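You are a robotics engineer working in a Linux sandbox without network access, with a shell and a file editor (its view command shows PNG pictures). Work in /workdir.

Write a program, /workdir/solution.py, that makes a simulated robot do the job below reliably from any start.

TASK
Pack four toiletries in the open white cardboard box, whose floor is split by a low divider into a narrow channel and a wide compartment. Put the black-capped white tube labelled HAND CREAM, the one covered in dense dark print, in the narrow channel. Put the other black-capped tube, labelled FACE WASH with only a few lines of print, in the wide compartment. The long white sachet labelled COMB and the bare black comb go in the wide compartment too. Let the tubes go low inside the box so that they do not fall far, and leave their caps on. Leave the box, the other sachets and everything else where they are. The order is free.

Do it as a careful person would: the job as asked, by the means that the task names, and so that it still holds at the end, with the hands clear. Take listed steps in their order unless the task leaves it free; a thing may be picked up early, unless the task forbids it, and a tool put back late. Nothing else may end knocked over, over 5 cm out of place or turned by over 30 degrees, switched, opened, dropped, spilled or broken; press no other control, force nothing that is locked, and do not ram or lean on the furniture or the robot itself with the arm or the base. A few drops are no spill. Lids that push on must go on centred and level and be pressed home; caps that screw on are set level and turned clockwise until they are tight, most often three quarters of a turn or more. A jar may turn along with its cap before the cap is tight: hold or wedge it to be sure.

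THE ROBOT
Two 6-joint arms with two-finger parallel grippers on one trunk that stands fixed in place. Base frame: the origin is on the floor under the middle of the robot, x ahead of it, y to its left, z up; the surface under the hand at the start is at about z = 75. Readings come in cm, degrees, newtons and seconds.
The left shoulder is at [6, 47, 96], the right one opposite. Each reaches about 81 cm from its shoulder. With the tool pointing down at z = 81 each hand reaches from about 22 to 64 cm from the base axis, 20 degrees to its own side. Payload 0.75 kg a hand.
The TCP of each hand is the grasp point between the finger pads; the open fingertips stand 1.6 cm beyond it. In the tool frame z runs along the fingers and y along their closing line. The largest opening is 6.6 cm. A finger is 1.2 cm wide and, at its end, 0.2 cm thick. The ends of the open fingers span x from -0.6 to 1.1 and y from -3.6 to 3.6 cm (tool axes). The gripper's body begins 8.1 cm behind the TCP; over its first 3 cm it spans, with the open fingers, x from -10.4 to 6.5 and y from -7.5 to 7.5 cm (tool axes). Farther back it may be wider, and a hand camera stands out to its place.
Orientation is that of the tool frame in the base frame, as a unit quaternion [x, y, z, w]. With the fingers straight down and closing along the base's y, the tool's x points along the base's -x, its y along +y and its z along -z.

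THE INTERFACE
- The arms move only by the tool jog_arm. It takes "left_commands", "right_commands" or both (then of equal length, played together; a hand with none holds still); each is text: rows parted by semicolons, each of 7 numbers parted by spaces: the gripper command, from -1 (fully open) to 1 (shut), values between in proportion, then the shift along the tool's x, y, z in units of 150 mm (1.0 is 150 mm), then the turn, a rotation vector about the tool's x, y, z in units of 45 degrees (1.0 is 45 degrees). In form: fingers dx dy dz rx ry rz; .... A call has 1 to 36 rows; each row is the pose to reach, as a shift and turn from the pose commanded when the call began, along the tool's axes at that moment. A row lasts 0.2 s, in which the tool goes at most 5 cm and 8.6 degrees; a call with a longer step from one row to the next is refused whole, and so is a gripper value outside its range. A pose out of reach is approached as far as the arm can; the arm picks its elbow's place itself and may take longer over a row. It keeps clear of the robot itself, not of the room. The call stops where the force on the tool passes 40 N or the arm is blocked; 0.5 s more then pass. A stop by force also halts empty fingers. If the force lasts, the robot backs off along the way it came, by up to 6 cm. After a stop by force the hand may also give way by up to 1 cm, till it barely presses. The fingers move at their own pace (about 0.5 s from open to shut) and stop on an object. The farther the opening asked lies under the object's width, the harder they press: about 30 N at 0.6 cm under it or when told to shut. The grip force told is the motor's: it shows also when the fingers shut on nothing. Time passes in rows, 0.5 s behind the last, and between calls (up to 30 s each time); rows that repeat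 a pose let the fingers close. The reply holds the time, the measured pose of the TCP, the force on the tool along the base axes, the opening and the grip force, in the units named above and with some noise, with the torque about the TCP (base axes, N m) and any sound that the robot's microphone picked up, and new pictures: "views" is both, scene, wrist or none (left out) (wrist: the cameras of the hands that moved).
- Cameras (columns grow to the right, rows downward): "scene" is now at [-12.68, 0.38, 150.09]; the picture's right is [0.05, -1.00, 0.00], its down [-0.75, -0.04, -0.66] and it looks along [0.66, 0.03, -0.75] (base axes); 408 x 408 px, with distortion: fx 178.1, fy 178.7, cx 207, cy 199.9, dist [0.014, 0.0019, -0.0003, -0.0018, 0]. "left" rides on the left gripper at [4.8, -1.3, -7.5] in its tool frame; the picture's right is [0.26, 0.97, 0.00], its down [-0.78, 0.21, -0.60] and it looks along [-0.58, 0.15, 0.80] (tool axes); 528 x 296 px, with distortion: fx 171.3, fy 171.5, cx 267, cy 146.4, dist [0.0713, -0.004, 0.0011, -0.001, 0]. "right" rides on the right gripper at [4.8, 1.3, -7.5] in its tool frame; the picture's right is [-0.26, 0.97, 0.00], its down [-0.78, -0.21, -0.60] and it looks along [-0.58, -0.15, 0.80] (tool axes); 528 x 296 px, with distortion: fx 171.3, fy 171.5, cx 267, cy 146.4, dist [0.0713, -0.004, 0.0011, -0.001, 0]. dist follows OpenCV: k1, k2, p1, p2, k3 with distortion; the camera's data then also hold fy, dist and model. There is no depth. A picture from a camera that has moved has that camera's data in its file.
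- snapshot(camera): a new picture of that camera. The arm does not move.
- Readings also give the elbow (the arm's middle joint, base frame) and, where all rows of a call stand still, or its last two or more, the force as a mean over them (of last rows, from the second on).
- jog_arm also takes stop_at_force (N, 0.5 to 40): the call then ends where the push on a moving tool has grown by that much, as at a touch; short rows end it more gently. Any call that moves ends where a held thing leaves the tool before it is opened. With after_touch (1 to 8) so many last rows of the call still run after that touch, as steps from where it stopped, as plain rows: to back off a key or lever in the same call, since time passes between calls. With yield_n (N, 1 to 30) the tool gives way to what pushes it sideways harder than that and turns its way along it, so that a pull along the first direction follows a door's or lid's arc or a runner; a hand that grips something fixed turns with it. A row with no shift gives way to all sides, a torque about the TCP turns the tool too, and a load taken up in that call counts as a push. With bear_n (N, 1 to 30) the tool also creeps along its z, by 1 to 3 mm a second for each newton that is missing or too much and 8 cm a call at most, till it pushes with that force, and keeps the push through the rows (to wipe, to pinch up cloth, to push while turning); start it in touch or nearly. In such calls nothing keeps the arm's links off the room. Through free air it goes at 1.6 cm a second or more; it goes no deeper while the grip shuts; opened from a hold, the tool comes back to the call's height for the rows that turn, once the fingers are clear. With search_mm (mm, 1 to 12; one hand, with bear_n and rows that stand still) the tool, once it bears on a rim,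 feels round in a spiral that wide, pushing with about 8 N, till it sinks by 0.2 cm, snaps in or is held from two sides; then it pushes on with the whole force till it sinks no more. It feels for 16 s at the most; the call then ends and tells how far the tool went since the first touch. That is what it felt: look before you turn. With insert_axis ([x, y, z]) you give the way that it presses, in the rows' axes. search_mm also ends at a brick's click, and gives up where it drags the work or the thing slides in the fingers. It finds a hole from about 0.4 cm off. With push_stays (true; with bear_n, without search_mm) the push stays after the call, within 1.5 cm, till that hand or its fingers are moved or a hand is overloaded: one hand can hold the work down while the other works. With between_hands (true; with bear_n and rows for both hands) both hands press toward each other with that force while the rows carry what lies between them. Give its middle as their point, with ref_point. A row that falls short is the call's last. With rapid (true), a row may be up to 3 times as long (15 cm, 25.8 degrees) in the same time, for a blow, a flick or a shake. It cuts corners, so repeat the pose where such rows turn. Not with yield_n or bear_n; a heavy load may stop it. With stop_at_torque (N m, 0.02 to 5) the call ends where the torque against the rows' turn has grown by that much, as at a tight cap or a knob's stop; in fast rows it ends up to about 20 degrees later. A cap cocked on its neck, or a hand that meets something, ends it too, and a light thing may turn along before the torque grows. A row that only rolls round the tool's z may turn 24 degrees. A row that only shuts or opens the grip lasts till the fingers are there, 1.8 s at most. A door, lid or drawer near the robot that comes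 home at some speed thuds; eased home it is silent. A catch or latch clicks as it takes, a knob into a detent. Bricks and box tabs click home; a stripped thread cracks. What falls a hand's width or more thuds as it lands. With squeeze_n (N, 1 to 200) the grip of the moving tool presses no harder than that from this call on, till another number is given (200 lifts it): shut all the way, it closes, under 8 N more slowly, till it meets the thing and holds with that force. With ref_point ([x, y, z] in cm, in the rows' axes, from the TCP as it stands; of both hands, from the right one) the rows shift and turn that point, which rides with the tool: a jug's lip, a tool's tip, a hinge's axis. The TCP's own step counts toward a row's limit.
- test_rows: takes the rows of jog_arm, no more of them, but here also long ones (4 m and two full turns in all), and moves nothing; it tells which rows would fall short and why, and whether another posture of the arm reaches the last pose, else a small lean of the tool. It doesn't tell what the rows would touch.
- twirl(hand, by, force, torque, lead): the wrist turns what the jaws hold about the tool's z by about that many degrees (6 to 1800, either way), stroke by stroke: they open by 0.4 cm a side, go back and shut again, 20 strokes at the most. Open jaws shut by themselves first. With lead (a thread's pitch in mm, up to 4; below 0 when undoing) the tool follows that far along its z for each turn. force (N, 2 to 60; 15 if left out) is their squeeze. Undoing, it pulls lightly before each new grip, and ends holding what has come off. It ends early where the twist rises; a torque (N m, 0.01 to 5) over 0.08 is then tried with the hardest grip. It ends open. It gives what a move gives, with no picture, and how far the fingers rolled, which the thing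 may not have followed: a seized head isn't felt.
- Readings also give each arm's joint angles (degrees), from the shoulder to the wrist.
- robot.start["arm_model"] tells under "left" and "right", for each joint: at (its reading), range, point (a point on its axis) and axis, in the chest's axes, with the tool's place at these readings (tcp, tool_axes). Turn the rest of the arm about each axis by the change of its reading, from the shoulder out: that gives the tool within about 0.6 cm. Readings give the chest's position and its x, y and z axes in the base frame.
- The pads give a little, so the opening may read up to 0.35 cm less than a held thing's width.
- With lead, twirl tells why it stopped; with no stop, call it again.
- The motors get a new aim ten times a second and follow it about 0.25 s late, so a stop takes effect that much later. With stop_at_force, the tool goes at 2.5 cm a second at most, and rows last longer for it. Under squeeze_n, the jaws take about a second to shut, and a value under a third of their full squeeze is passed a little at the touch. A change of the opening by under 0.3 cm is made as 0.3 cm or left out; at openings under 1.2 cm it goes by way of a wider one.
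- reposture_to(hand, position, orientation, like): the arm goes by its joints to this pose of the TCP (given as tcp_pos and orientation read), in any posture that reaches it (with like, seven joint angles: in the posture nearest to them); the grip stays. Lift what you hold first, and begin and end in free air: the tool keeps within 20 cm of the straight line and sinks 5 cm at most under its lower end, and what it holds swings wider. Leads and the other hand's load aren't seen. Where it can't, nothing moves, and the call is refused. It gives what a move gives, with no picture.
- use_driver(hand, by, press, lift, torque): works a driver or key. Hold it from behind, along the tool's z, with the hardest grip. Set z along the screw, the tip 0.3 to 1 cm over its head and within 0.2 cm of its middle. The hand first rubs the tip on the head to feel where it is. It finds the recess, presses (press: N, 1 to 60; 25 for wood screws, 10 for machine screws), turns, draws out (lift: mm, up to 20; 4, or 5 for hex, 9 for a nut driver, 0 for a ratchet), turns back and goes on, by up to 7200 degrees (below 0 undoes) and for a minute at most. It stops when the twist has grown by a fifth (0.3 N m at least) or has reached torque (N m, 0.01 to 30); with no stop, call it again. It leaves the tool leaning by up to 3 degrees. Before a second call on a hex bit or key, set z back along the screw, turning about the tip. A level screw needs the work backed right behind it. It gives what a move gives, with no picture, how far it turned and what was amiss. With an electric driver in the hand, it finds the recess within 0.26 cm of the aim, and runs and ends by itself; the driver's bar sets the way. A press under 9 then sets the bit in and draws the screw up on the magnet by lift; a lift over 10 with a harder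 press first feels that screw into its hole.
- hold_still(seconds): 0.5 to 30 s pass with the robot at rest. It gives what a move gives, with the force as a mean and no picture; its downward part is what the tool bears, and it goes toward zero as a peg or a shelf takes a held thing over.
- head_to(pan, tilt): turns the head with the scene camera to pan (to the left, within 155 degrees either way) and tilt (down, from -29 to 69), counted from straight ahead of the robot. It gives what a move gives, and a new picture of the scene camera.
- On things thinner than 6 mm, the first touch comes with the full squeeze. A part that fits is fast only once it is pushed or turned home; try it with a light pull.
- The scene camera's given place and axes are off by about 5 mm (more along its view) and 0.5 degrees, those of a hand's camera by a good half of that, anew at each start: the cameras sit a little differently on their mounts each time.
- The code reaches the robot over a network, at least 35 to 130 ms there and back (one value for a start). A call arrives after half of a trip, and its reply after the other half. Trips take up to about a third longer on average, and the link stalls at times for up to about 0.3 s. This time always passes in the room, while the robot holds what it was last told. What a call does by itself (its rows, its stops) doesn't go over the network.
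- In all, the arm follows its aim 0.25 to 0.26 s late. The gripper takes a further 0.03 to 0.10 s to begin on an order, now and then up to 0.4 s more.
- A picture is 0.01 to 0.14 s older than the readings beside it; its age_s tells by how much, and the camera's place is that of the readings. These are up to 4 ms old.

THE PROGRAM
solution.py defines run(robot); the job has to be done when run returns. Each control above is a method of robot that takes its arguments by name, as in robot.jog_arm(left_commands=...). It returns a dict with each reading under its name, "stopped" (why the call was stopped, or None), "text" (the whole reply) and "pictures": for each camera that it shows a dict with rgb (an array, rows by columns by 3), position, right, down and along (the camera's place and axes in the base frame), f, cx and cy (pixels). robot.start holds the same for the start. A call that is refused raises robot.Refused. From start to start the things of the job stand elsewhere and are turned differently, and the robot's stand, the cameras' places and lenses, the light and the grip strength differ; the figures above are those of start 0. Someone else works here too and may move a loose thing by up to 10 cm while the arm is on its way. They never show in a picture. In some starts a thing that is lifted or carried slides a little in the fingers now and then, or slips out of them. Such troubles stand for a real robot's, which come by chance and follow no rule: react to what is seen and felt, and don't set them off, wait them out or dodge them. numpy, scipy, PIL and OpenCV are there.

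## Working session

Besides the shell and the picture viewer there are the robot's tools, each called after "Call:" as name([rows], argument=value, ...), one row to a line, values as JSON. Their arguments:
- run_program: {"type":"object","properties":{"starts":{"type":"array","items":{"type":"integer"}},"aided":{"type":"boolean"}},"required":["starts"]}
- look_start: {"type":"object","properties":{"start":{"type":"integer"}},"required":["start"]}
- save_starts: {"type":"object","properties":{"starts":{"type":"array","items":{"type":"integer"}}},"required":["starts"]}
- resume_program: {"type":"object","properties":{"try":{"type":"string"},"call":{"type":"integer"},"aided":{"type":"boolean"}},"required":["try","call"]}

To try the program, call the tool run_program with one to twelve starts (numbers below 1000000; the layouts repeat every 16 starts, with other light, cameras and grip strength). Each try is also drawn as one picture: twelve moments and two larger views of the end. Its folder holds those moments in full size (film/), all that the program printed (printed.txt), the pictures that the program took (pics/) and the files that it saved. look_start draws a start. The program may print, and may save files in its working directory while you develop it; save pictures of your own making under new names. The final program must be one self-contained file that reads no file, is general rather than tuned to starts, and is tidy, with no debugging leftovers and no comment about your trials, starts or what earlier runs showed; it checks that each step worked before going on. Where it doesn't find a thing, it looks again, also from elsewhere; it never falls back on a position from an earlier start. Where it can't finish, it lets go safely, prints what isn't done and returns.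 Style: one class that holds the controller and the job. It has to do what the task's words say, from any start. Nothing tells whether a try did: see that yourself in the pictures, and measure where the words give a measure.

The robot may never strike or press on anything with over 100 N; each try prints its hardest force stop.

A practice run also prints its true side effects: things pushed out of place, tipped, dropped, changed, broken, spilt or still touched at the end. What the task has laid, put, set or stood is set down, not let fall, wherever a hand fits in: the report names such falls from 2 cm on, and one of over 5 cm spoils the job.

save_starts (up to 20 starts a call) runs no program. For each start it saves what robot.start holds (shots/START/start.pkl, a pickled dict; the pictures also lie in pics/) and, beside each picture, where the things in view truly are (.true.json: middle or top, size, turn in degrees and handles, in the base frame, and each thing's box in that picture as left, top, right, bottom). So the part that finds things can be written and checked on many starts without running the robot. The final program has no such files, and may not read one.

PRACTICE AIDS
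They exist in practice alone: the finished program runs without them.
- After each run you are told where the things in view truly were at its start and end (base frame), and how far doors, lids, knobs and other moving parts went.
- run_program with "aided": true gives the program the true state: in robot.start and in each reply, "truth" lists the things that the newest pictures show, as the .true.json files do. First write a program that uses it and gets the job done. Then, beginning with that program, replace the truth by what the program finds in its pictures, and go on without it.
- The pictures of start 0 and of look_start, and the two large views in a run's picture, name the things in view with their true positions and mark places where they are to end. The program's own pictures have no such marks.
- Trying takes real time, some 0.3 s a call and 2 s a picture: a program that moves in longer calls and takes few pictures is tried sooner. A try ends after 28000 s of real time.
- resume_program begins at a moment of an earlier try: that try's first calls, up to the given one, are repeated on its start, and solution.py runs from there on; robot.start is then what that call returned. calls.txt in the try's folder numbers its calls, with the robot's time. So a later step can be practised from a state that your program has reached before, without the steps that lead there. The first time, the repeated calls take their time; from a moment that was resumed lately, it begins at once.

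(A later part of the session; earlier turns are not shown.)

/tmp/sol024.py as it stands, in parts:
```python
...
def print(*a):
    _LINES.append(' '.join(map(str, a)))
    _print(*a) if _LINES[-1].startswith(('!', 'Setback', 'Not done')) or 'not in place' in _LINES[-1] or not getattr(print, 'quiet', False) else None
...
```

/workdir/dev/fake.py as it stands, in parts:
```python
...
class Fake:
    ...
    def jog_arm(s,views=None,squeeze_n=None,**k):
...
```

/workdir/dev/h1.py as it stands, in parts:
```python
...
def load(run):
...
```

```bash
cd /workdir && cat dev/k1.py; echo ------; cat dev/ed.py; echo ------; cat dev/build.sh; echo ------; cat dev/wrap.py; echo ------; cat dev/fault.py; echo -----; cat dev/sr.py; echo ----; cat dev/last.py; ls; ls dev
```

```text
import sys,glob,pickle
exec(''.join(open(f).read() for f in sorted(glob.glob('/workdir/src/*.py'))))
np.set_printoptions(precision=2,suppress=True,linewidth=200)
F=[f for p in sorted(glob.glob('/tmp/rp/0*.pkl')) for f in pickle.load(open(p,'rb'))]
def label(f):
    c=apply(f['W'],[(0,0,.5)])[0]; best=9
    for t in f['truth']:
        e=np.linalg.norm((c-t['centre'])[:2]); 
        if KIND[f['name']]!='sachet' and 'yaw' in t:
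            dy=(yaw_of(f['W'])-(t['yaw']+90+(180 if t['name'].startswith('face') and 0 else 0))+90)%180-90; e+=abs(dy)/20
        best=min(best,e)
    return best
def tone(f,pts):
    p=f['pic']; T=inv(f['eye'])@f['W']; uv,seen=project(p,apply(T,pts)); seen&=sample(f['cover'].astype(np.float32),uv)[:,0]<.5
    tb=inv(f['box'])@f['W']; seen&=~hidden(apply(tb,pts),(inv(f['box'])@f['eye'])[:3,3],WALLS+BLOCKS)
    return np.median(sample(channels(p)[1],uv)[seen]) if seen.mean()>.2 else np.nan
def dark(f):
    k=KIND[f['name']]
    if k=='tube':
        return tone(f,surface(section_at(k,np.linspace(-3.5,4,20)),np.linspace(60,120,5)))-tone(f,surface(section_at(k,np.linspace(-5.8,-4.6,6)),np.linspace(60,120,5)))
    x=np.linspace(-8,8,30)
    ring=np.vstack([np.c_[x,0*x+y,0*x] for y in(-2,2)])
    return tone(f,ring)-tone(f,np.vstack([np.c_[x,0*x+y,0*x+.4] for y in (-.3,0,.3)]))
for k in('tube','comb'):
  for inside in (0,1):
    G=[f for f in F if KIND[f['name']]==k and not f['held'] and f['sup']>=.5 and np.all(np.abs((inv(f['box'])@f['W'])[:2,3])<BOX_IN)==inside]
    for nm,sel in(('true',lambda e:e<1.6),('false',lambda e:e>=1.6)):
        v=sorted([(round(float(dark(f)),2),round(f['sup'],2)) for f in G if sel(label(f))],key=lambda a:np.nan_to_num(a[0],nan=9))
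        print(k,'inside' if inside else 'table',nm,' '.join('%.2f(%d)'%(a,10*b) for a,b in v)); print()
------
def sub(path, a, b):
    s=open(path).read(); assert s.count(a)==1,(path,a,s.count(a)); open(path,'w').write(s.replace(a,b))
def span(path, a, b, new):
    s=open(path).read(); i=s.index(a); j=s.index(b,i) if b else len(s); open(path,'w').write(s[:i]+new+s[j:])
g,t,c,d,e=('/workdir/src/'+f for f in ('a_geom.py','b_things.py','c_arm.py','d_plan.py','e_job.py'))
------
#!/bin/bash
cd /workdir
if [ "$1" = final ]; then cat src/*.py > solution.py
elif [ "$1" = fault ]; then cat src/*.py dev/wrap.py dev/fault.py > solution.py; echo "ONLY=tuple(KIND); WEAK=(1,4); $2" >> solution.py
else cat src/*.py dev/wrap.py > solution.py; fi
python3 -c "import ast;ast.parse(open('solution.py').read())" && wc -l solution.py
------


# ================= development wrapper
import pickle, time, traceback, sys


class _Log:
    def __init__(s, robot):
        s._r = robot; s.start = robot.start; s.Refused = robot.Refused; s.log = [('start', {}, robot.start)]
    def __getattr__(s, name):
        def call(**k):
            r = getattr(s._r, name)(**k)
            e = dict(r)
            if 'pictures' in r:
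                e['pictures'] = {c: {**p, 'rgb': None} for c, p in r['pictures'].items()}
            s.log.append((name, k, e))
            return r
        return call


_print = print
_LINES = []
def print(*a):
    _LINES.append(' '.join(map(str, a)))
    _print(*a) if _LINES[-1].startswith(('!', 'Setback', 'Not done')) or 'not in place' in _LINES[-1] or not getattr(print, 'quiet', False) else None
def _note(*a):
    _LINES.append(' '.join(map(str, a)))


class _Dev(Packer):
    TRUE = {'hand cream': 'hand cream tube', 'face wash': 'face wash tube', 'sachet': 'comb sachet', 'comb': 'comb', 'box': 'white box'}
    def __init__(s, robot):
        super().__init__(robot); s.ov = {}; s.moves = []; s.npic = {}
    def n(s): return len(s.robot.log) - 1
    def look(s, camera):
        super().look(camera); s.npic[camera] = s.n()
    def fit(s, camera, name):
        if camera == 'scene': s.npic[camera] = max(i for i, l in enumerate(s.robot.log) if l[0] == 'head_to')
        sup, x, cov = super().fit(camera, name)
        p = s.pictures[camera]; key = (s.npic.get(camera, 0), camera)
        if key not in s.ov:
            s.ov[key] = cv2.resize((255 * (p['rgb'][:, :, ::-1] / 255.) ** .7).astype(np.uint8), None, fx=2, fy=2, interpolation=cv2.INTER_CUBIC)
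            cv2.putText(s.ov[key], str(key[0]), (8, 580), 0, 1.2, (0, 255, 255), 2)
        T = inv(s.eye(camera, x)) @ s.where(name, x)
        E = box_model(inv(T)[:3, 3]) if name == 'box' else outline(KIND[name], inv(T)[:3, 3], name in s.overturned)
        uv, ok = project(p, apply(T, E[:, :3])); ok &= sample(s.cover(camera, name), uv)[:, 0] < .5
        for q in uv[ok]:
            cv2.circle(s.ov[key], tuple(np.rint((q * 2 + .5) * 16).astype(int)), 26, (0, 0, 255) if sup < .6 else (255, 128, 0) if name == 'box' else (0, 255, 0), -1, cv2.LINE_AA, 4)
        W = s.where(name, x)
        t = [t for t in s.now.get('truth', []) if t['name'] == s.TRUE[name]]
        c = apply(W, [(0, 0, {'tube': .9, 'sachet': .45, 'comb': .2}.get(KIND.get(name), 7.5))])[0]
        rel = difference(inv(s.eye(camera, x)) @ W, inv(s.eye(camera)) @ s.where(name))
        _note('  [%d] fit %s %s sup %.2f n %d' % (s.n(), camera, name, sup, ok.sum()), 'at', np.round(c, 2), round(yaw_of(W), 1),
              'moved %.2f %.1f' % (np.linalg.norm(rel[:3]), np.linalg.norm(rel[3:])),
              ('err %s tilt %s' % (np.round(c - t[0]['centre'], 2), t[0].get('tilt'))) if t else '', ('hand %s' % np.round(x[PART[name]], 1)) if name in s.holder else '')
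        return sup, x, cov
    def send(s, hand, aims, *a, **k):
        q0 = s.angles(hand); c0 = s.command[hand]
        try:
            ok = super().send(hand, aims, *a, **k)
            if not ok: _note('  [%d] STOP' % s.n(), s.robot.log[-2][2]['stopped'], s.robot.log[-2][2][hand + '_joint angles'], 'reach' if 'out of reach' in s.robot.log[-2][2]['text'] else '')
            return ok
        finally:
            s.moves.append((hand, q0, c0, np.array(aims), s.angles(hand), s.n()))
    def settle(s, hand, goal, *a, **k):
        n = s.n(); super().settle(hand, goal, *a, **k)
        _note('  [%d] settle %d calls, goal' % (s.n(), s.n() - n), np.round(goal[:3, 3], 1), 'miss', np.round(difference(s.tool(hand), goal), 2), 'F', s.now[hand + '_force'], 'gap', s.gap(hand), s.now[hand + '_grasp_force'])


def run(robot):
    np.set_printoptions(suppress=True, linewidth=200)
    log = _Log(robot); d = _Dev(log); t0 = time.process_time(); print.quiet = True
    try:
        d.run()
    except Exception:
        _note(traceback.format_exc()); _print('! CRASH', traceback.format_exc()[-600:])
    _note('offsets', np.round(d.x[PART['left joints']], 1), np.round(d.x[PART['right joints']], 1), 'leads', np.round(d.leads['left'], 1).tolist(), 'cpu %.0f' % (time.process_time() - t0))
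    open('notes.txt', 'w').write('\n'.join(_LINES) + '\n')
    pickle.dump({'log': log.log, 'moves': d.moves}, open('log.pkl', 'wb'))
    for (n, c), im in d.ov.items():
        cv2.imwrite('ov_%03d_%s.jpg' % (n, c), im, [cv2.IMWRITE_JPEG_QUALITY, 85])
------


# ================= fault injection (development only)
class _Fault(_Dev):
    def __init__(s, robot):
        super().__init__(robot)
        seed = int(robot.start['pictures']['scene']['rgb'].astype(np.int64).sum())
        s.rng = r = np.random.default_rng(seed); s.faults = {}; s.armed = None
        for name in r.permutation(list(KIND))[:COUNT]:
            if str(name) in ONLY: s.faults[str(name)] = str(r.choice(KINDS))
        _print('! faults', s.faults); _note('faults', s.faults)
    def take(s, name, *kinds):
        if s.faults.get(name) in kinds: return s.faults.pop(name)
    def shift(s, name, lo=2, hi=10):
        for _ in range(500):
            a, l = s.rng.uniform(0, 6.28), s.rng.uniform(lo, hi)
            x = np.array([l * np.cos(a), l * np.sin(a), 0, 0, 0, s.rng.uniform(-25, 25)])
            pts = apply(nudged(s.where(name), x), HULLS[KIND[name]])
            if pts[:, 0].min() > 19 and solid_distance(pts, s.solids(s.others(name)) + [(s.where('box'), np.r_[-BOX_OUT, 0], np.r_[BOX_OUT, RIM])]) > .7: break
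        _note('FAULT moved', name, np.round(x, 1)); s.base[name] = nudged(s.base[name], x)
    def pack(s, name):
        if s.take(name, 'moved'): s.shift(name)
        super().pack(name)
    def correct(s, hand, goal, learn=True):
        super().correct(hand, goal, learn)
    def lay(s, hand, name, place):
        k = s.take(name, 'drop', 'slide', 'box')
        if k == 'box':
            a, l = s.rng.uniform(0, 6.28), s.rng.uniform(2, 9)
            M = s.where('box') @ flat_pose(l * np.cos(a), l * np.sin(a), s.rng.uniform(-10, 10), 0) @ inv(s.where('box'))
            _note('FAULT box', name, np.round(difference(M @ s.where('box'), s.where('box')), 1))
            for n in ['box'] + s.packed: s.base[n] = M @ s.base[n]
        elif k: s.armed = (k, name)
        super().lay(hand, name, place)
    def send(s, hand, aims, **k):
        if s.armed and len(aims) > 5 and hand in s.holder.values():
            kind, name = s.armed; s.armed = None
            cut = int(s.rng.uniform(0.1, 1.0) * len(aims)) + 1
            if not super().send(hand, aims[:cut], **k): return False
            _note('FAULT', kind, name, 'at', s.n(), np.round(s.reading(hand)[:3, 3], 1))
            if kind == 'drop':
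                s.fingers[hand] = 1 - 2 * max(s.gap(hand) + .9, 3.) / OPEN; super().send(hand, [s.command[hand]] * 3)
                s.fingers[hand] = 1.; super().send(hand, [s.command[hand]] * 2)
            else:
                super().send(hand, [s.command[hand]] * int(s.rng.integers(1, 4)), squeeze_n=float(s.rng.uniform(*WEAK)))
                super().send(hand, [s.command[hand]] * 2, squeeze_n=SQUEEZE[KIND[name]])
            return super().send(hand, aims[cut:], **k) if len(aims) > cut else True
        return super().send(hand, aims, **k)


_Dev = _Fault
-----
# the sachet at release: height before, and how it moved while the hand rose
import pickle,sys,numpy as np
def get(r):
    t=[t for t in r.get('truth',[]) if t['name']=='comb sachet' and 'corners' in t]
    if not t: return None
    c=np.array(t[0]['corners']); e=[c[1]-c[0],c[2]-c[1]]; a=max(e,key=np.linalg.norm)
    return np.array(t[0]['centre']),np.degrees(np.arctan2(a[1],a[0])),c[:,2]
for run in sys.argv[1:]:
    L=pickle.load(open(f'{run}/log.pkl','rb'))['log']
    for c in [i for i,l in enumerate(L) if l[1].get('squeeze_n')==28]:
        h='left' if 'left_commands' in L[c][1] else 'right'; j=c
        while j<len(L) and (h+'_commands' not in L[j][1] or L[j][1][h+'_commands'].startswith('1.0')): j+=1
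        a,b,d=(get(L[k][2]) for k in(j-1,j,j+2))
        if a and b and d: print(run[5:],'F %.0f'%L[j-1][2][h+'_grasp_force'],'gap %.2f>%.1f'%(L[j-1][2][h+'_finger_gap'],L[j][2][h+'_finger_gap']),'z %.1f>%.1f>%.1f'%(a[0][2],b[0][2],d[0][2]),'open: %.1fcm %.0f | rise: %.1fcm %.0f top %.1f'%(np.linalg.norm((b[0]-a[0])[:2]),(b[1]-a[1]+90)%180-90,np.linalg.norm((d[0]-b[0])[:2]),(d[1]-b[1]+90)%180-90,d[2].max()))
----
import sys,glob,cv2,numpy as np
ims=[]
for run in sorted(glob.glob(f'/workdir/runs/{sys.argv[1]}_start*')):
    f=[f for f in sorted(glob.glob(run+'/pics/*.png')) if 'scene' not in f][-1]
    im=cv2.imread(f); im=(255*(im/255.)**.7).astype(np.uint8)[:,40:-40]
    cv2.putText(im,run.split('start')[1],(8,285),0,.8,(0,255,255),2); ims.append(im)
while len(ims)%4: ims.append(ims[0]*0)
cv2.imwrite('/workdir/pics/m.png',np.vstack([np.hstack(ims[i:i+4]) for i in range(0,len(ims),4)]))
dev
pics
runs
shots
solution.py
src
src_ctx4
start0
b1.py
base.py
build.sh
collect1.py
e1.py
e2.py
e3.py
ed.py
ev.py
f1.py
f2.py
fake.py
fault.py
g1.py
h1.py
h2.py
h3.py
h4.py
h5.py
h6.py
held.py
j1.py
k1.py
last.py
lib.py
m1.py
m2.py
mont.py
mv.py
o1.py
opt1.py
ov.py
p1.py
p2.py
p3.py
raw.py
replay.py
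s1.py
s2.py
s3.py
sa.py
sr.py
t1.pkl
t1.py
t2.py
tr.py
vis.py
wrap.py
x1.py
x2.py
x3.py
```

```bash
cd /workdir && ls runs | sed 's/_start.*//' | sort | uniq -c | tail -12 && python3 dev/sr.py runs/018_* runs/021_* runs/023_* runs/024_* 2>&1 | cut -c1-130
```

```text
      1 013
      6 014
      1 015
      1 016
      1 017
      6 018
      1 019
      1 020
     12 021
     12 022
      8 023
      6 024
021_start32 F 30 gap 0.16>3.1 z 75.9>75.9>75.8 open: 0.7cm -2 | rise: 0.2cm 0 top 75.5
021_start34 F 33 gap 0.17>3.2 z 76.2>76.0>75.8 open: 0.2cm -1 | rise: 0.1cm -0 top 75.5
021_start35 F 5 gap 0.25>3.2 z 76.5>76.0>75.9 open: 0.2cm -2 | rise: 0.3cm -0 top 75.7
021_start36 F 33 gap 0.17>3.1 z 76.4>76.0>75.8 open: 0.4cm -6 | rise: 0.1cm -4 top 75.6
021_start37 F 17 gap 0.19>3.1 z 76.1>75.9>75.9 open: 0.8cm -2 | rise: 0.1cm 1 top 75.5
021_start38 F 25 gap 0.18>3.1 z 76.0>75.8>76.0 open: 0.3cm -3 | rise: 2.6cm -11 top 76.7
021_start39 F 33 gap 0.16>3.2 z 76.0>76.0>75.8 open: 0.7cm -1 | rise: 0.1cm 2 top 75.6
021_start40 F 4 gap 0.28>3.1 z 76.0>75.9>75.8 open: 0.3cm 1 | rise: 0.6cm -1 top 75.5
021_start41 F 33 gap 0.17>3.2 z 76.0>75.9>75.8 open: 1.1cm -1 | rise: 0.1cm -0 top 75.5
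021_start42 F 9 gap 0.26>3.2 z 76.0>75.9>75.8 open: 0.1cm -2 | rise: 0.8cm 0 top 75.5
021_start43 F 29 gap 0.15>3.1 z 76.0>75.9>75.8 open: 0.4cm 3 | rise: 0.4cm -3 top 75.5
021_start44 F 33 gap 0.10>3.2 z 75.9>75.8>75.7 open: 0.7cm -3 | rise: 0.1cm 0 top 75.5
023_start48 F 34 gap 0.18>4.6 z 76.3>76.2>75.9 open: 1.6cm 4 | rise: 0.1cm 3 top 75.8
023_start49 F 23 gap 0.18>4.5 z 75.9>75.8>75.8 open: 0.2cm 0 | rise: 0.9cm -5 top 75.6
023_start50 F 34 gap 0.15>4.6 z 76.3>76.0>75.9 open: 1.5cm 4 | rise: 0.4cm 3 top 75.5
023_start51 F 32 gap 0.17>3.0 z 99.4>75.8>75.7 open: 0.6cm 23 | rise: 0.2cm -1 top 76.6
023_start51 F 27 gap 0.17>4.5 z 75.7>75.3>75.4 open: 0.1cm -2 | rise: 4.1cm 3 top 75.4
023_start51 F 32 gap 0.15>4.6 z 78.7>77.6>77.5 open: 1.2cm 5 | rise: 0.1cm -0 top 79.4
023_start52 F 33 gap 0.15>4.6 z 76.3>75.8>75.8 open: 0.3cm -3 | rise: 0.8cm 5 top 75.5
023_start53 F 23 gap 0.18>4.5 z 76.4>76.2>76.1 open: 2.1cm 3 | rise: 0.5cm -2 top 75.9
023_start53 F 23 gap 0.18>4.5 z 76.4>76.2>76.1 open: 2.1cm 3 | rise: 0.5cm -2 top 75.9
023_start54 F 33 gap 0.16>4.6 z 76.2>76.0>75.9 open: 1.2cm 12 | rise: 0.4cm -3 top 75.8
023_start57 F 4 gap 0.27>4.5 z 76.0>75.7>75.8 open: 0.2cm -4 | rise: 1.1cm 3 top 75.5
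024_start58 F 33 gap 0.16>4.5 z 76.2>76.0>75.9 open: 0.7cm -2 | rise: 0.2cm -2 top 75.8
024_start59 F 11 gap 0.20>4.6 z 75.8>75.8>75.8 open: 1.3cm -9 | rise: 0.2cm -0 top 75.5
024_start61 F 8 gap 0.21>4.6 z 75.9>75.9>75.8 open: 1.2cm -0 | rise: 0.2cm 0 top 75.5
024_start62 F 33 gap 0.18>4.5 z 76.5>75.8>76.2 open: 0.4cm 4 | rise: 2.3cm -41 top 78.1
024_start67 F 5 gap 0.22>4.5 z 76.9>75.9>75.8 open: 0.3cm 0 | rise: 0.1cm 0 top 75.7
```

```bash
cd /workdir && python3 - <<'E'
import pickle
for run in ('runs/024_start62','runs/021_start38'):
    L=pickle.load(open(f'{run}/log.pkl','rb'))['log']
    for c in [i for i,l in enumerate(L) if l[1].get('squeeze_n')==28]:
        h='left' if 'left_commands' in L[c][1] else 'right'; j=c
        while j<len(L) and (h+'_commands' not in L[j][1] or L[j][1][h+'_commands'].startswith('1.0')): j+=1
        print(run,h,c,j)
        for k in range(j-2,j+3):
            r=L[k][2]; print(k,L[k][0],len(L[k][1].get(h+'_commands','').split(';')),r[h+'_tcp_pos'],r[h+'_orientation'],r[h+'_finger_gap'],r[h+'_force'],r['time_s'])
        print([t for t in L[j][2]['truth'] if t['name']=='comb sachet'])
E
head -5 runs/024_start62/calls.txt | cut -c1-200; cat dev/raw.py
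```

```text
runs/024_start62 left 46 56
54 jog_arm 5 [61.2, 15.65, 78.07] [0.045, 0.98, 0.009, 0.194] 0.18 [-22.1, 14.8, 4.3] 97.8
55 jog_arm 4 [61.34, 15.46, 77.38] [0.048, 0.979, 0.006, 0.2] 0.18 [-4.8, 3.6, 7.7] 99.2
56 jog_arm 2 [61.23, 15.34, 77.3] [0.051, 0.979, 0.009, 0.199] 4.54 [-22.1, 15.2, 7.3] 100.3
57 jog_arm 8 [60.42, 15.89, 86.84] [0.051, 0.979, 0.01, 0.195] 4.56 [17.9, -12.0, -5.1] 102.5
58 jog_arm 1 [60.36, 16.03, 86.81] [0.048, 0.98, 0.013, 0.193] 4.56 [8.4, -4.7, -4.7] 103.3
[{'name': 'comb sachet', 'centre': [61.6, 14.8, 75.8], 'corners': [[69.7, 16.7, 75.5], [54.1, 18.7, 75.5], [53.4, 13.0, 75.5], [69.2, 11.2, 75.6]], 'top_z': 76.7}]
runs/021_start38 right 62 73
71 jog_arm 2 [54.84, -11.79, 78.29] [0.057, 0.988, -0.001, 0.146] 0.18 [-18.4, -16.2, 3.7] 150.6
72 jog_arm 4 [54.92, -11.56, 77.28] [0.057, 0.987, 0.006, 0.15] 0.18 [-0.3, 0.2, 6.5] 152.0
73 jog_arm 2 [54.98, -11.62, 77.23] [0.056, 0.987, 0.003, 0.152] 3.15 [-10.1, -8.3, 7.1] 153.2
74 jog_arm 8 [54.22, -12.0, 86.49] [0.053, 0.988, 0.001, 0.145] 3.18 [6.5, 6.1, -6.5] 155.4
75 jog_arm 1 [54.22, -12.0, 86.51] [0.053, 0.988, 0.001, 0.145] 3.18 [7.6, 6.3, -7.1] 156.2
[{'name': 'comb sachet', 'centre': [55.4, -10.9, 75.8], 'corners': [[63.4, -13.4, 75.6], [63.2, -7.9, 75.5], [47.5, -8.0, 75.5], [47.6, -13.8, 75.5]], 'top_z': 76.7}]
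1 1.4 s reposture_to
2 3.8 s reposture_to
3 5.0 s head_to
4 9.3 s jog_arm
5 10.1 s jog_arm
import sys,glob,cv2,numpy as np
# raw.py scale run:call[:cam] ...
sc=float(sys.argv[1]); ims=[]
for a in sys.argv[2:]:
    run,n=a.split(':')[:2]
    f=[f for f in sorted(glob.glob(f'/workdir/runs/{run}/ov_%03d_*.jpg'%int(n)))][0]
    im=cv2.imread(f)
    if 'scene' in f: im=cv2.resize(im[280:530,190:636],(1056,592))
    ims.append(cv2.resize(im,None,fx=sc,fy=sc,interpolation=cv2.INTER_AREA))
c=min(len(ims),max(1,int(1.8/sc+.01)))
while len(ims)%c: ims.append(ims[0]*0)
cv2.imwrite('/workdir/pics/m.png',np.vstack([np.hstack(ims[i:i+c]) for i in range(0,len(ims),c)]))
```

```bash
cd /workdir && cat > solution.py <<'E'
import numpy as np, cv2
from scipy.spatial.transform import Rotation
def run(robot):
    h='left'; g=1-2*4.6/6.6; ims=[]
    r=robot.start
    for k in range(8):
        R=Rotation.from_quat(r[h+'_orientation']).as_matrix()
        d=R.T@np.array([0,0,1.1 if k else 0])/15
        r=robot.jog_arm(left_commands=f'{g} {d[0]} {d[1]} {d[2]} 0 0 0',views='wrist')
        t=[t for t in r['truth'] if t['name']=='comb sachet']
        print(k,r[h+'_tcp_pos'],t[0]['centre'] if t else None,t[0].get('top_z') if t else None)
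        ims.append((255*(r['pictures'][h]['rgb'][:,:,::-1]/255.)**.8).astype(np.uint8))
    cv2.imwrite('rise.png',np.vstack([np.hstack(ims[i:i+3]) for i in (0,3)]))
E
```

```text
(no output)
```

Call:
resume_program(try="024_start62", call=56, aided=true)

```text
start 62: the program ran to its end; ended at 107 s after 8 calls; force stops 0; side effects: none; picture: runs/025_start62/film.png
truly, at the start (base frame, cm): hand cream tube middle [32.0, 30.0, 75.9], turned -90.0 degrees; narrow box compartment top [61.7, 24.9, 75.3], turned -93.0 degrees; face wash tube middle [42.0, 19.1, 75.9], turned -92.0 degrees; comb sachet middle [37.0, 8.0, 75.5], turned 0.0 degrees; comb middle [47.2, -14.2, 75.2], turned -12.0 degrees; tube cap middle [26.8, 30.0, 76.3], turned -90.0 degrees; tube cap middle [47.2, 18.9, 76.3], turned -92.0 degrees
truly, at the end (base frame, cm): hand cream tube middle [59.4, 24.9, 76.3], turned -88.0 degrees; narrow box compartment top [61.7, 24.9, 75.3], turned -93.0 degrees; face wash tube middle [42.0, 19.1, 75.9], turned -92.0 degrees; wide box compartment top [61.1, 11.8, 75.3], turned -93.0 degrees; comb sachet middle [61.0, 14.3, 75.8]; comb middle [47.2, -14.2, 75.2], turned -12.0 degrees; white box middle [61.3, 15.0, 82.5], turned -93.0 degrees; tube cap middle [54.3, 24.7, 76.7], turned -88.0 degrees; long USB cable USB-C plug middle [78.4, 0.4, 75.5], turned -153.0 degrees; bluish dental kit sachet middle [87.2, 13.8, 78.9], turned -38.0 degrees; cotton bud sachet middle [83.3, 1.9, 76.2], turned -34.0 degrees; plain dental kit sachet middle [93.2, 23.4, 77.3], turned -66.0 degrees; face towel pack middle [94.5, 7.3, 78.3], turned -1.0 degrees; long USB cable middle [94.6, 7.8, 77.3]; large USB charger middle [95.1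, 7.1, 76.3], turned 1.0 degrees; long crested dental kit sachet middle [94.5, 29.7, 78.0], turned -60.0 degrees
0 [61.26, 15.39, 77.3] [61.6, 14.8, 75.8] 76.7
1 [61.24, 15.46, 77.29] [61.6, 14.9, 75.8] 76.7
2 [60.96, 15.62, 77.27] [61.4, 15.0, 75.8] 76.7
3 [60.65, 15.81, 77.4] [61.1, 14.3, 75.9] 77.2
4 [60.56, 15.89, 78.29] [61.0, 14.2, 75.9] 77.1
5 [60.48, 15.94, 79.24] [61.0, 14.3, 75.8] 76.9
6 [60.46, 15.97, 80.31] [61.0, 14.3, 75.8] 76.8
7 [60.29, 16.07, 81.36] [61.0, 14.3, 75.8] 76.8
```

```bash
cd /workdir && ls runs/025_start62; cp runs/025_start62/rise.png pics/m.png
```

```text
calls.txt
film
film.png
pics
printed.txt
rise.png
solution.py
```

View /workdir/pics/m.png

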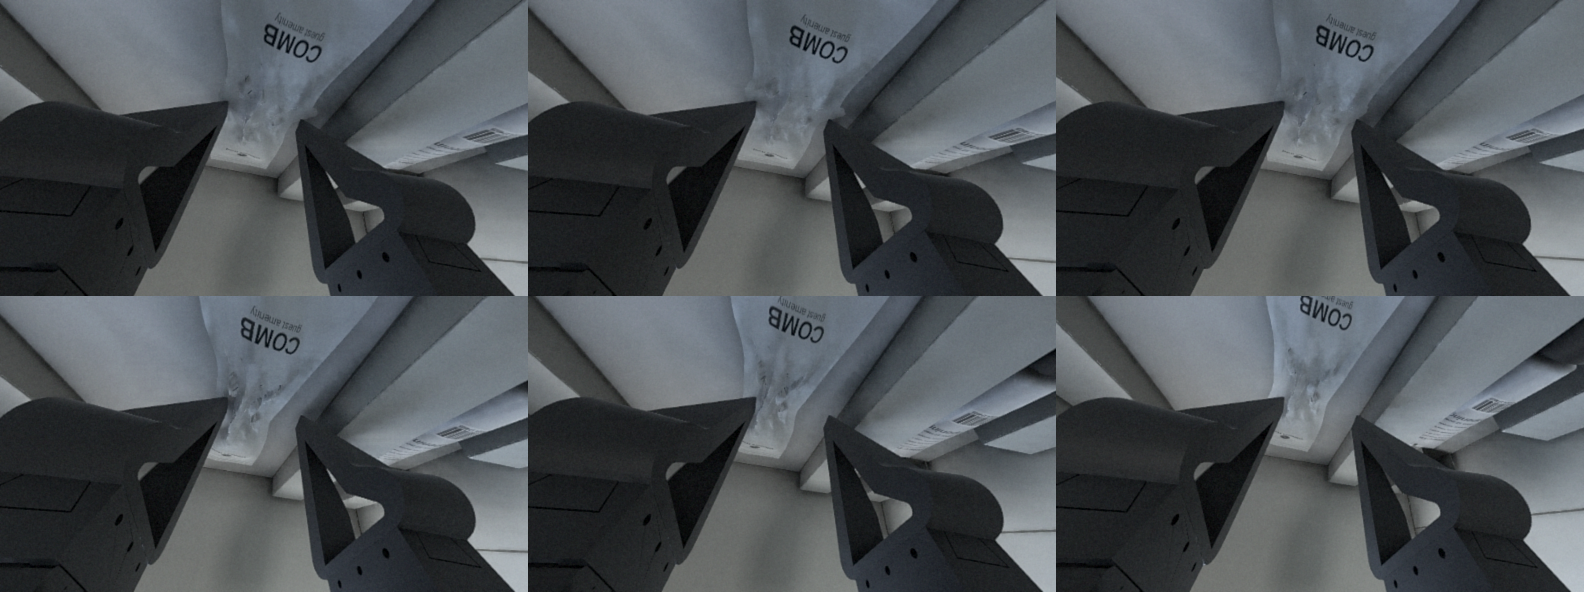

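```bash
cd /workdir && cat > solution.py <<'E'
import numpy as np, cv2
from scipy.spatial.transform import Rotation
def run(robot):
    h='left'; g=-1; ims=[]
    r=robot.start
    for k,z in enumerate((0,0,3,3,3,3)):
        R=Rotation.from_quat(r[h+'_orientation']).as_matrix()
        d=R.T@np.array([0,0,z])/15
        r=robot.jog_arm(left_commands=f'{g} {d[0]} {d[1]} {d[2]} 0 0 0',views='wrist')
        t=[t for t in r['truth'] if t['name']=='comb sachet']
        print(k,r[h+'_tcp_pos'],t[0]['centre'] if t else None,t[0].get('top_z') if t else None)
        ims.append((255*(r['pictures'][h]['rgb'][:,:,::-1]/255.)**.8).astype(np.uint8))
    cv2.imwrite('rise.png',np.vstack([np.hstack(ims[i:i+3]) for i in (0,3)]))
E
```

```text
(no output)
```

Call:
resume_program(try="024_start62", call=56, aided=true)

```text
start 62: the program ran to its end; ended at 106 s after 6 calls; force stops 0; side effects: none; picture: runs/026_start62/film.png
truly, at the start (base frame, cm): hand cream tube middle [32.0, 30.0, 75.9], turned -90.0 degrees; narrow box compartment top [61.7, 24.9, 75.3], turned -93.0 degrees; face wash tube middle [42.0, 19.1, 75.9], turned -92.0 degrees; comb sachet middle [37.0, 8.0, 75.5], turned 0.0 degrees; comb middle [47.2, -14.2, 75.2], turned -12.0 degrees; tube cap middle [26.8, 30.0, 76.3], turned -90.0 degrees; tube cap middle [47.2, 18.9, 76.3], turned -92.0 degrees
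truly, at the end (base frame, cm): hand cream tube middle [59.1, 25.3, 76.3], turned -88.0 degrees; narrow box compartment top [61.4, 25.4, 75.3], turned -93.0 degrees; face wash tube middle [42.0, 19.1, 75.9], turned -92.0 degrees; wide box compartment top [60.8, 12.2, 75.3], turned -93.0 degrees; comb sachet middle [60.7, 13.1, 75.8]; comb middle [47.2, -14.2, 75.2], turned -12.0 degrees; white box middle [61.0, 15.4, 82.5], turned -93.0 degrees; tube cap middle [54.0, 25.1, 76.7], turned -88.0 degrees; long USB cable USB-C plug middle [78.4, 0.4, 75.5], turned -153.0 degrees; bluish dental kit sachet middle [87.2, 13.8, 78.9], turned -38.0 degrees; cotton bud sachet middle [83.3, 1.9, 76.2], turned -34.0 degrees; face towel pack middle [94.5, 7.3, 78.3], turned -1.0 degrees; long USB cable middle [94.6, 7.8, 77.3]; large USB charger middle [95.1, 7.1, 76.3], turned 1.0 degrees; long crested dental kit sachet middle [94.5, 29.7, 78.0], turned -60.0 degrees; battery pack middle [101.8, 15.7, 78.2], turned -80.0 degrees
0 [61.26, 15.15, 77.33] [61.7, 14.4, 75.7] 76.6
1 [61.27, 15.15, 77.33] [61.7, 14.4, 75.7] 76.6
2 [60.62, 15.55, 77.33] [60.9, 12.9, 75.9] 77.1
3 [60.35, 15.85, 79.73] [60.7, 13.0, 75.9] 77.0
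4 [60.38, 15.82, 82.63] [60.7, 13.1, 75.8] 76.8
5 [60.31, 15.87, 85.53] [60.7, 13.1, 75.8] 76.8
```

```bash
cd /workdir && cp runs/026_start62/rise.png pics/m.png
```

```text
(no output)
```

View /workdir/pics/m.png

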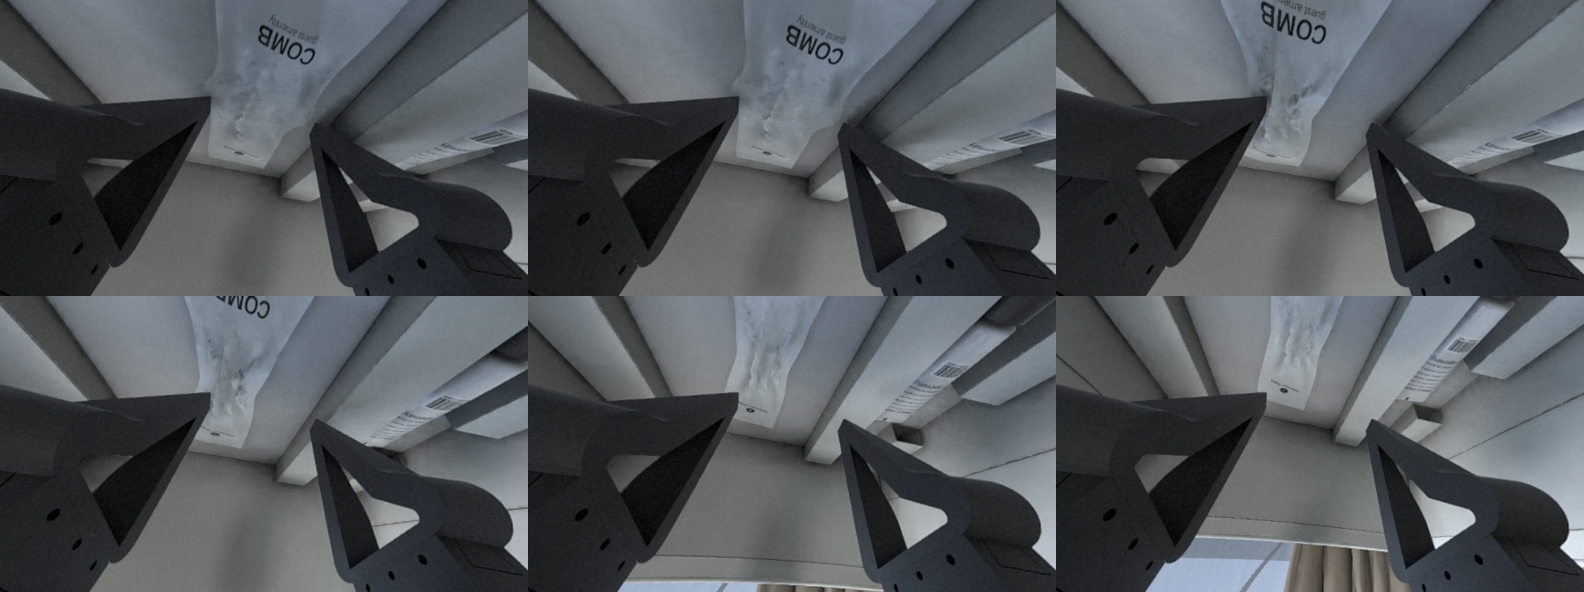

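```bash
cd /workdir && sed -i "s/g=-1;/g=1-2*4.6\/6.6;/" solution.py && grep -n "g=" solution.py | head -2
```

```text
4:    h='left'; g=1-2*4.6/6.6; ims=[]
```

Call:
resume_program(try="024_start62", call=54, aided=true)

```text
start 62: the program ran to its end; ended at 103 s after 6 calls; force stops 0; side effects: none; picture: runs/027_start62/film.png
truly, at the start (base frame, cm): hand cream tube middle [32.0, 30.0, 75.9], turned -90.0 degrees; narrow box compartment top [61.7, 24.9, 75.3], turned -93.0 degrees; face wash tube middle [42.0, 19.1, 75.9], turned -92.0 degrees; comb sachet middle [37.0, 8.0, 75.5], turned 0.0 degrees; comb middle [47.2, -14.2, 75.2], turned -12.0 degrees; tube cap middle [26.8, 30.0, 76.3], turned -90.0 degrees; tube cap middle [47.2, 18.9, 76.3], turned -92.0 degrees
truly, at the end (base frame, cm): hand cream tube middle [59.4, 24.9, 76.3], turned -88.0 degrees; narrow box compartment top [61.7, 24.9, 75.3], turned -93.0 degrees; face wash tube middle [42.0, 19.1, 75.9], turned -92.0 degrees; wide box compartment top [61.1, 11.8, 75.3], turned -93.0 degrees; comb sachet middle [61.6, 14.2, 75.8]; comb middle [47.2, -14.2, 75.2], turned -12.0 degrees; white box middle [61.3, 15.0, 82.5], turned -93.0 degrees; thick USB cable middle [72.0, 36.6, 75.9]; long USB cable USB-C plug middle [78.4, 0.4, 75.5], turned -153.0 degrees; bluish dental kit sachet middle [87.2, 13.8, 78.9], turned -38.0 degrees; cotton bud sachet middle [83.3, 1.9, 76.2], turned -34.0 degrees; face towel pack middle [94.5, 7.3, 78.3], turned -1.0 degrees; long USB cable middle [94.6, 7.8, 77.3]; large USB charger middle [95.1, 7.1, 76.3], turned 1.0 degrees; battery pack middle [101.8, 15.7, 78.2], turned -80.0 degrees
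0 [61.28, 15.51, 78.13] [61.6, 14.2, 75.9] 76.9
1 [61.28, 15.52, 78.13] [61.6, 14.2, 75.8] 76.8
2 [60.72, 15.94, 78.13] [61.6, 14.2, 75.8] 76.8
3 [60.72, 15.89, 81.24] [61.6, 14.2, 75.8] 76.8
4 [60.71, 15.93, 84.25] [61.6, 14.2, 75.8] 76.8
5 [60.68, 15.91, 87.28] [61.6, 14.2, 75.8] 76.8
```

```bash
cd /workdir && cp runs/027_start62/rise.png pics/m.png
```

```text
(no output)
```

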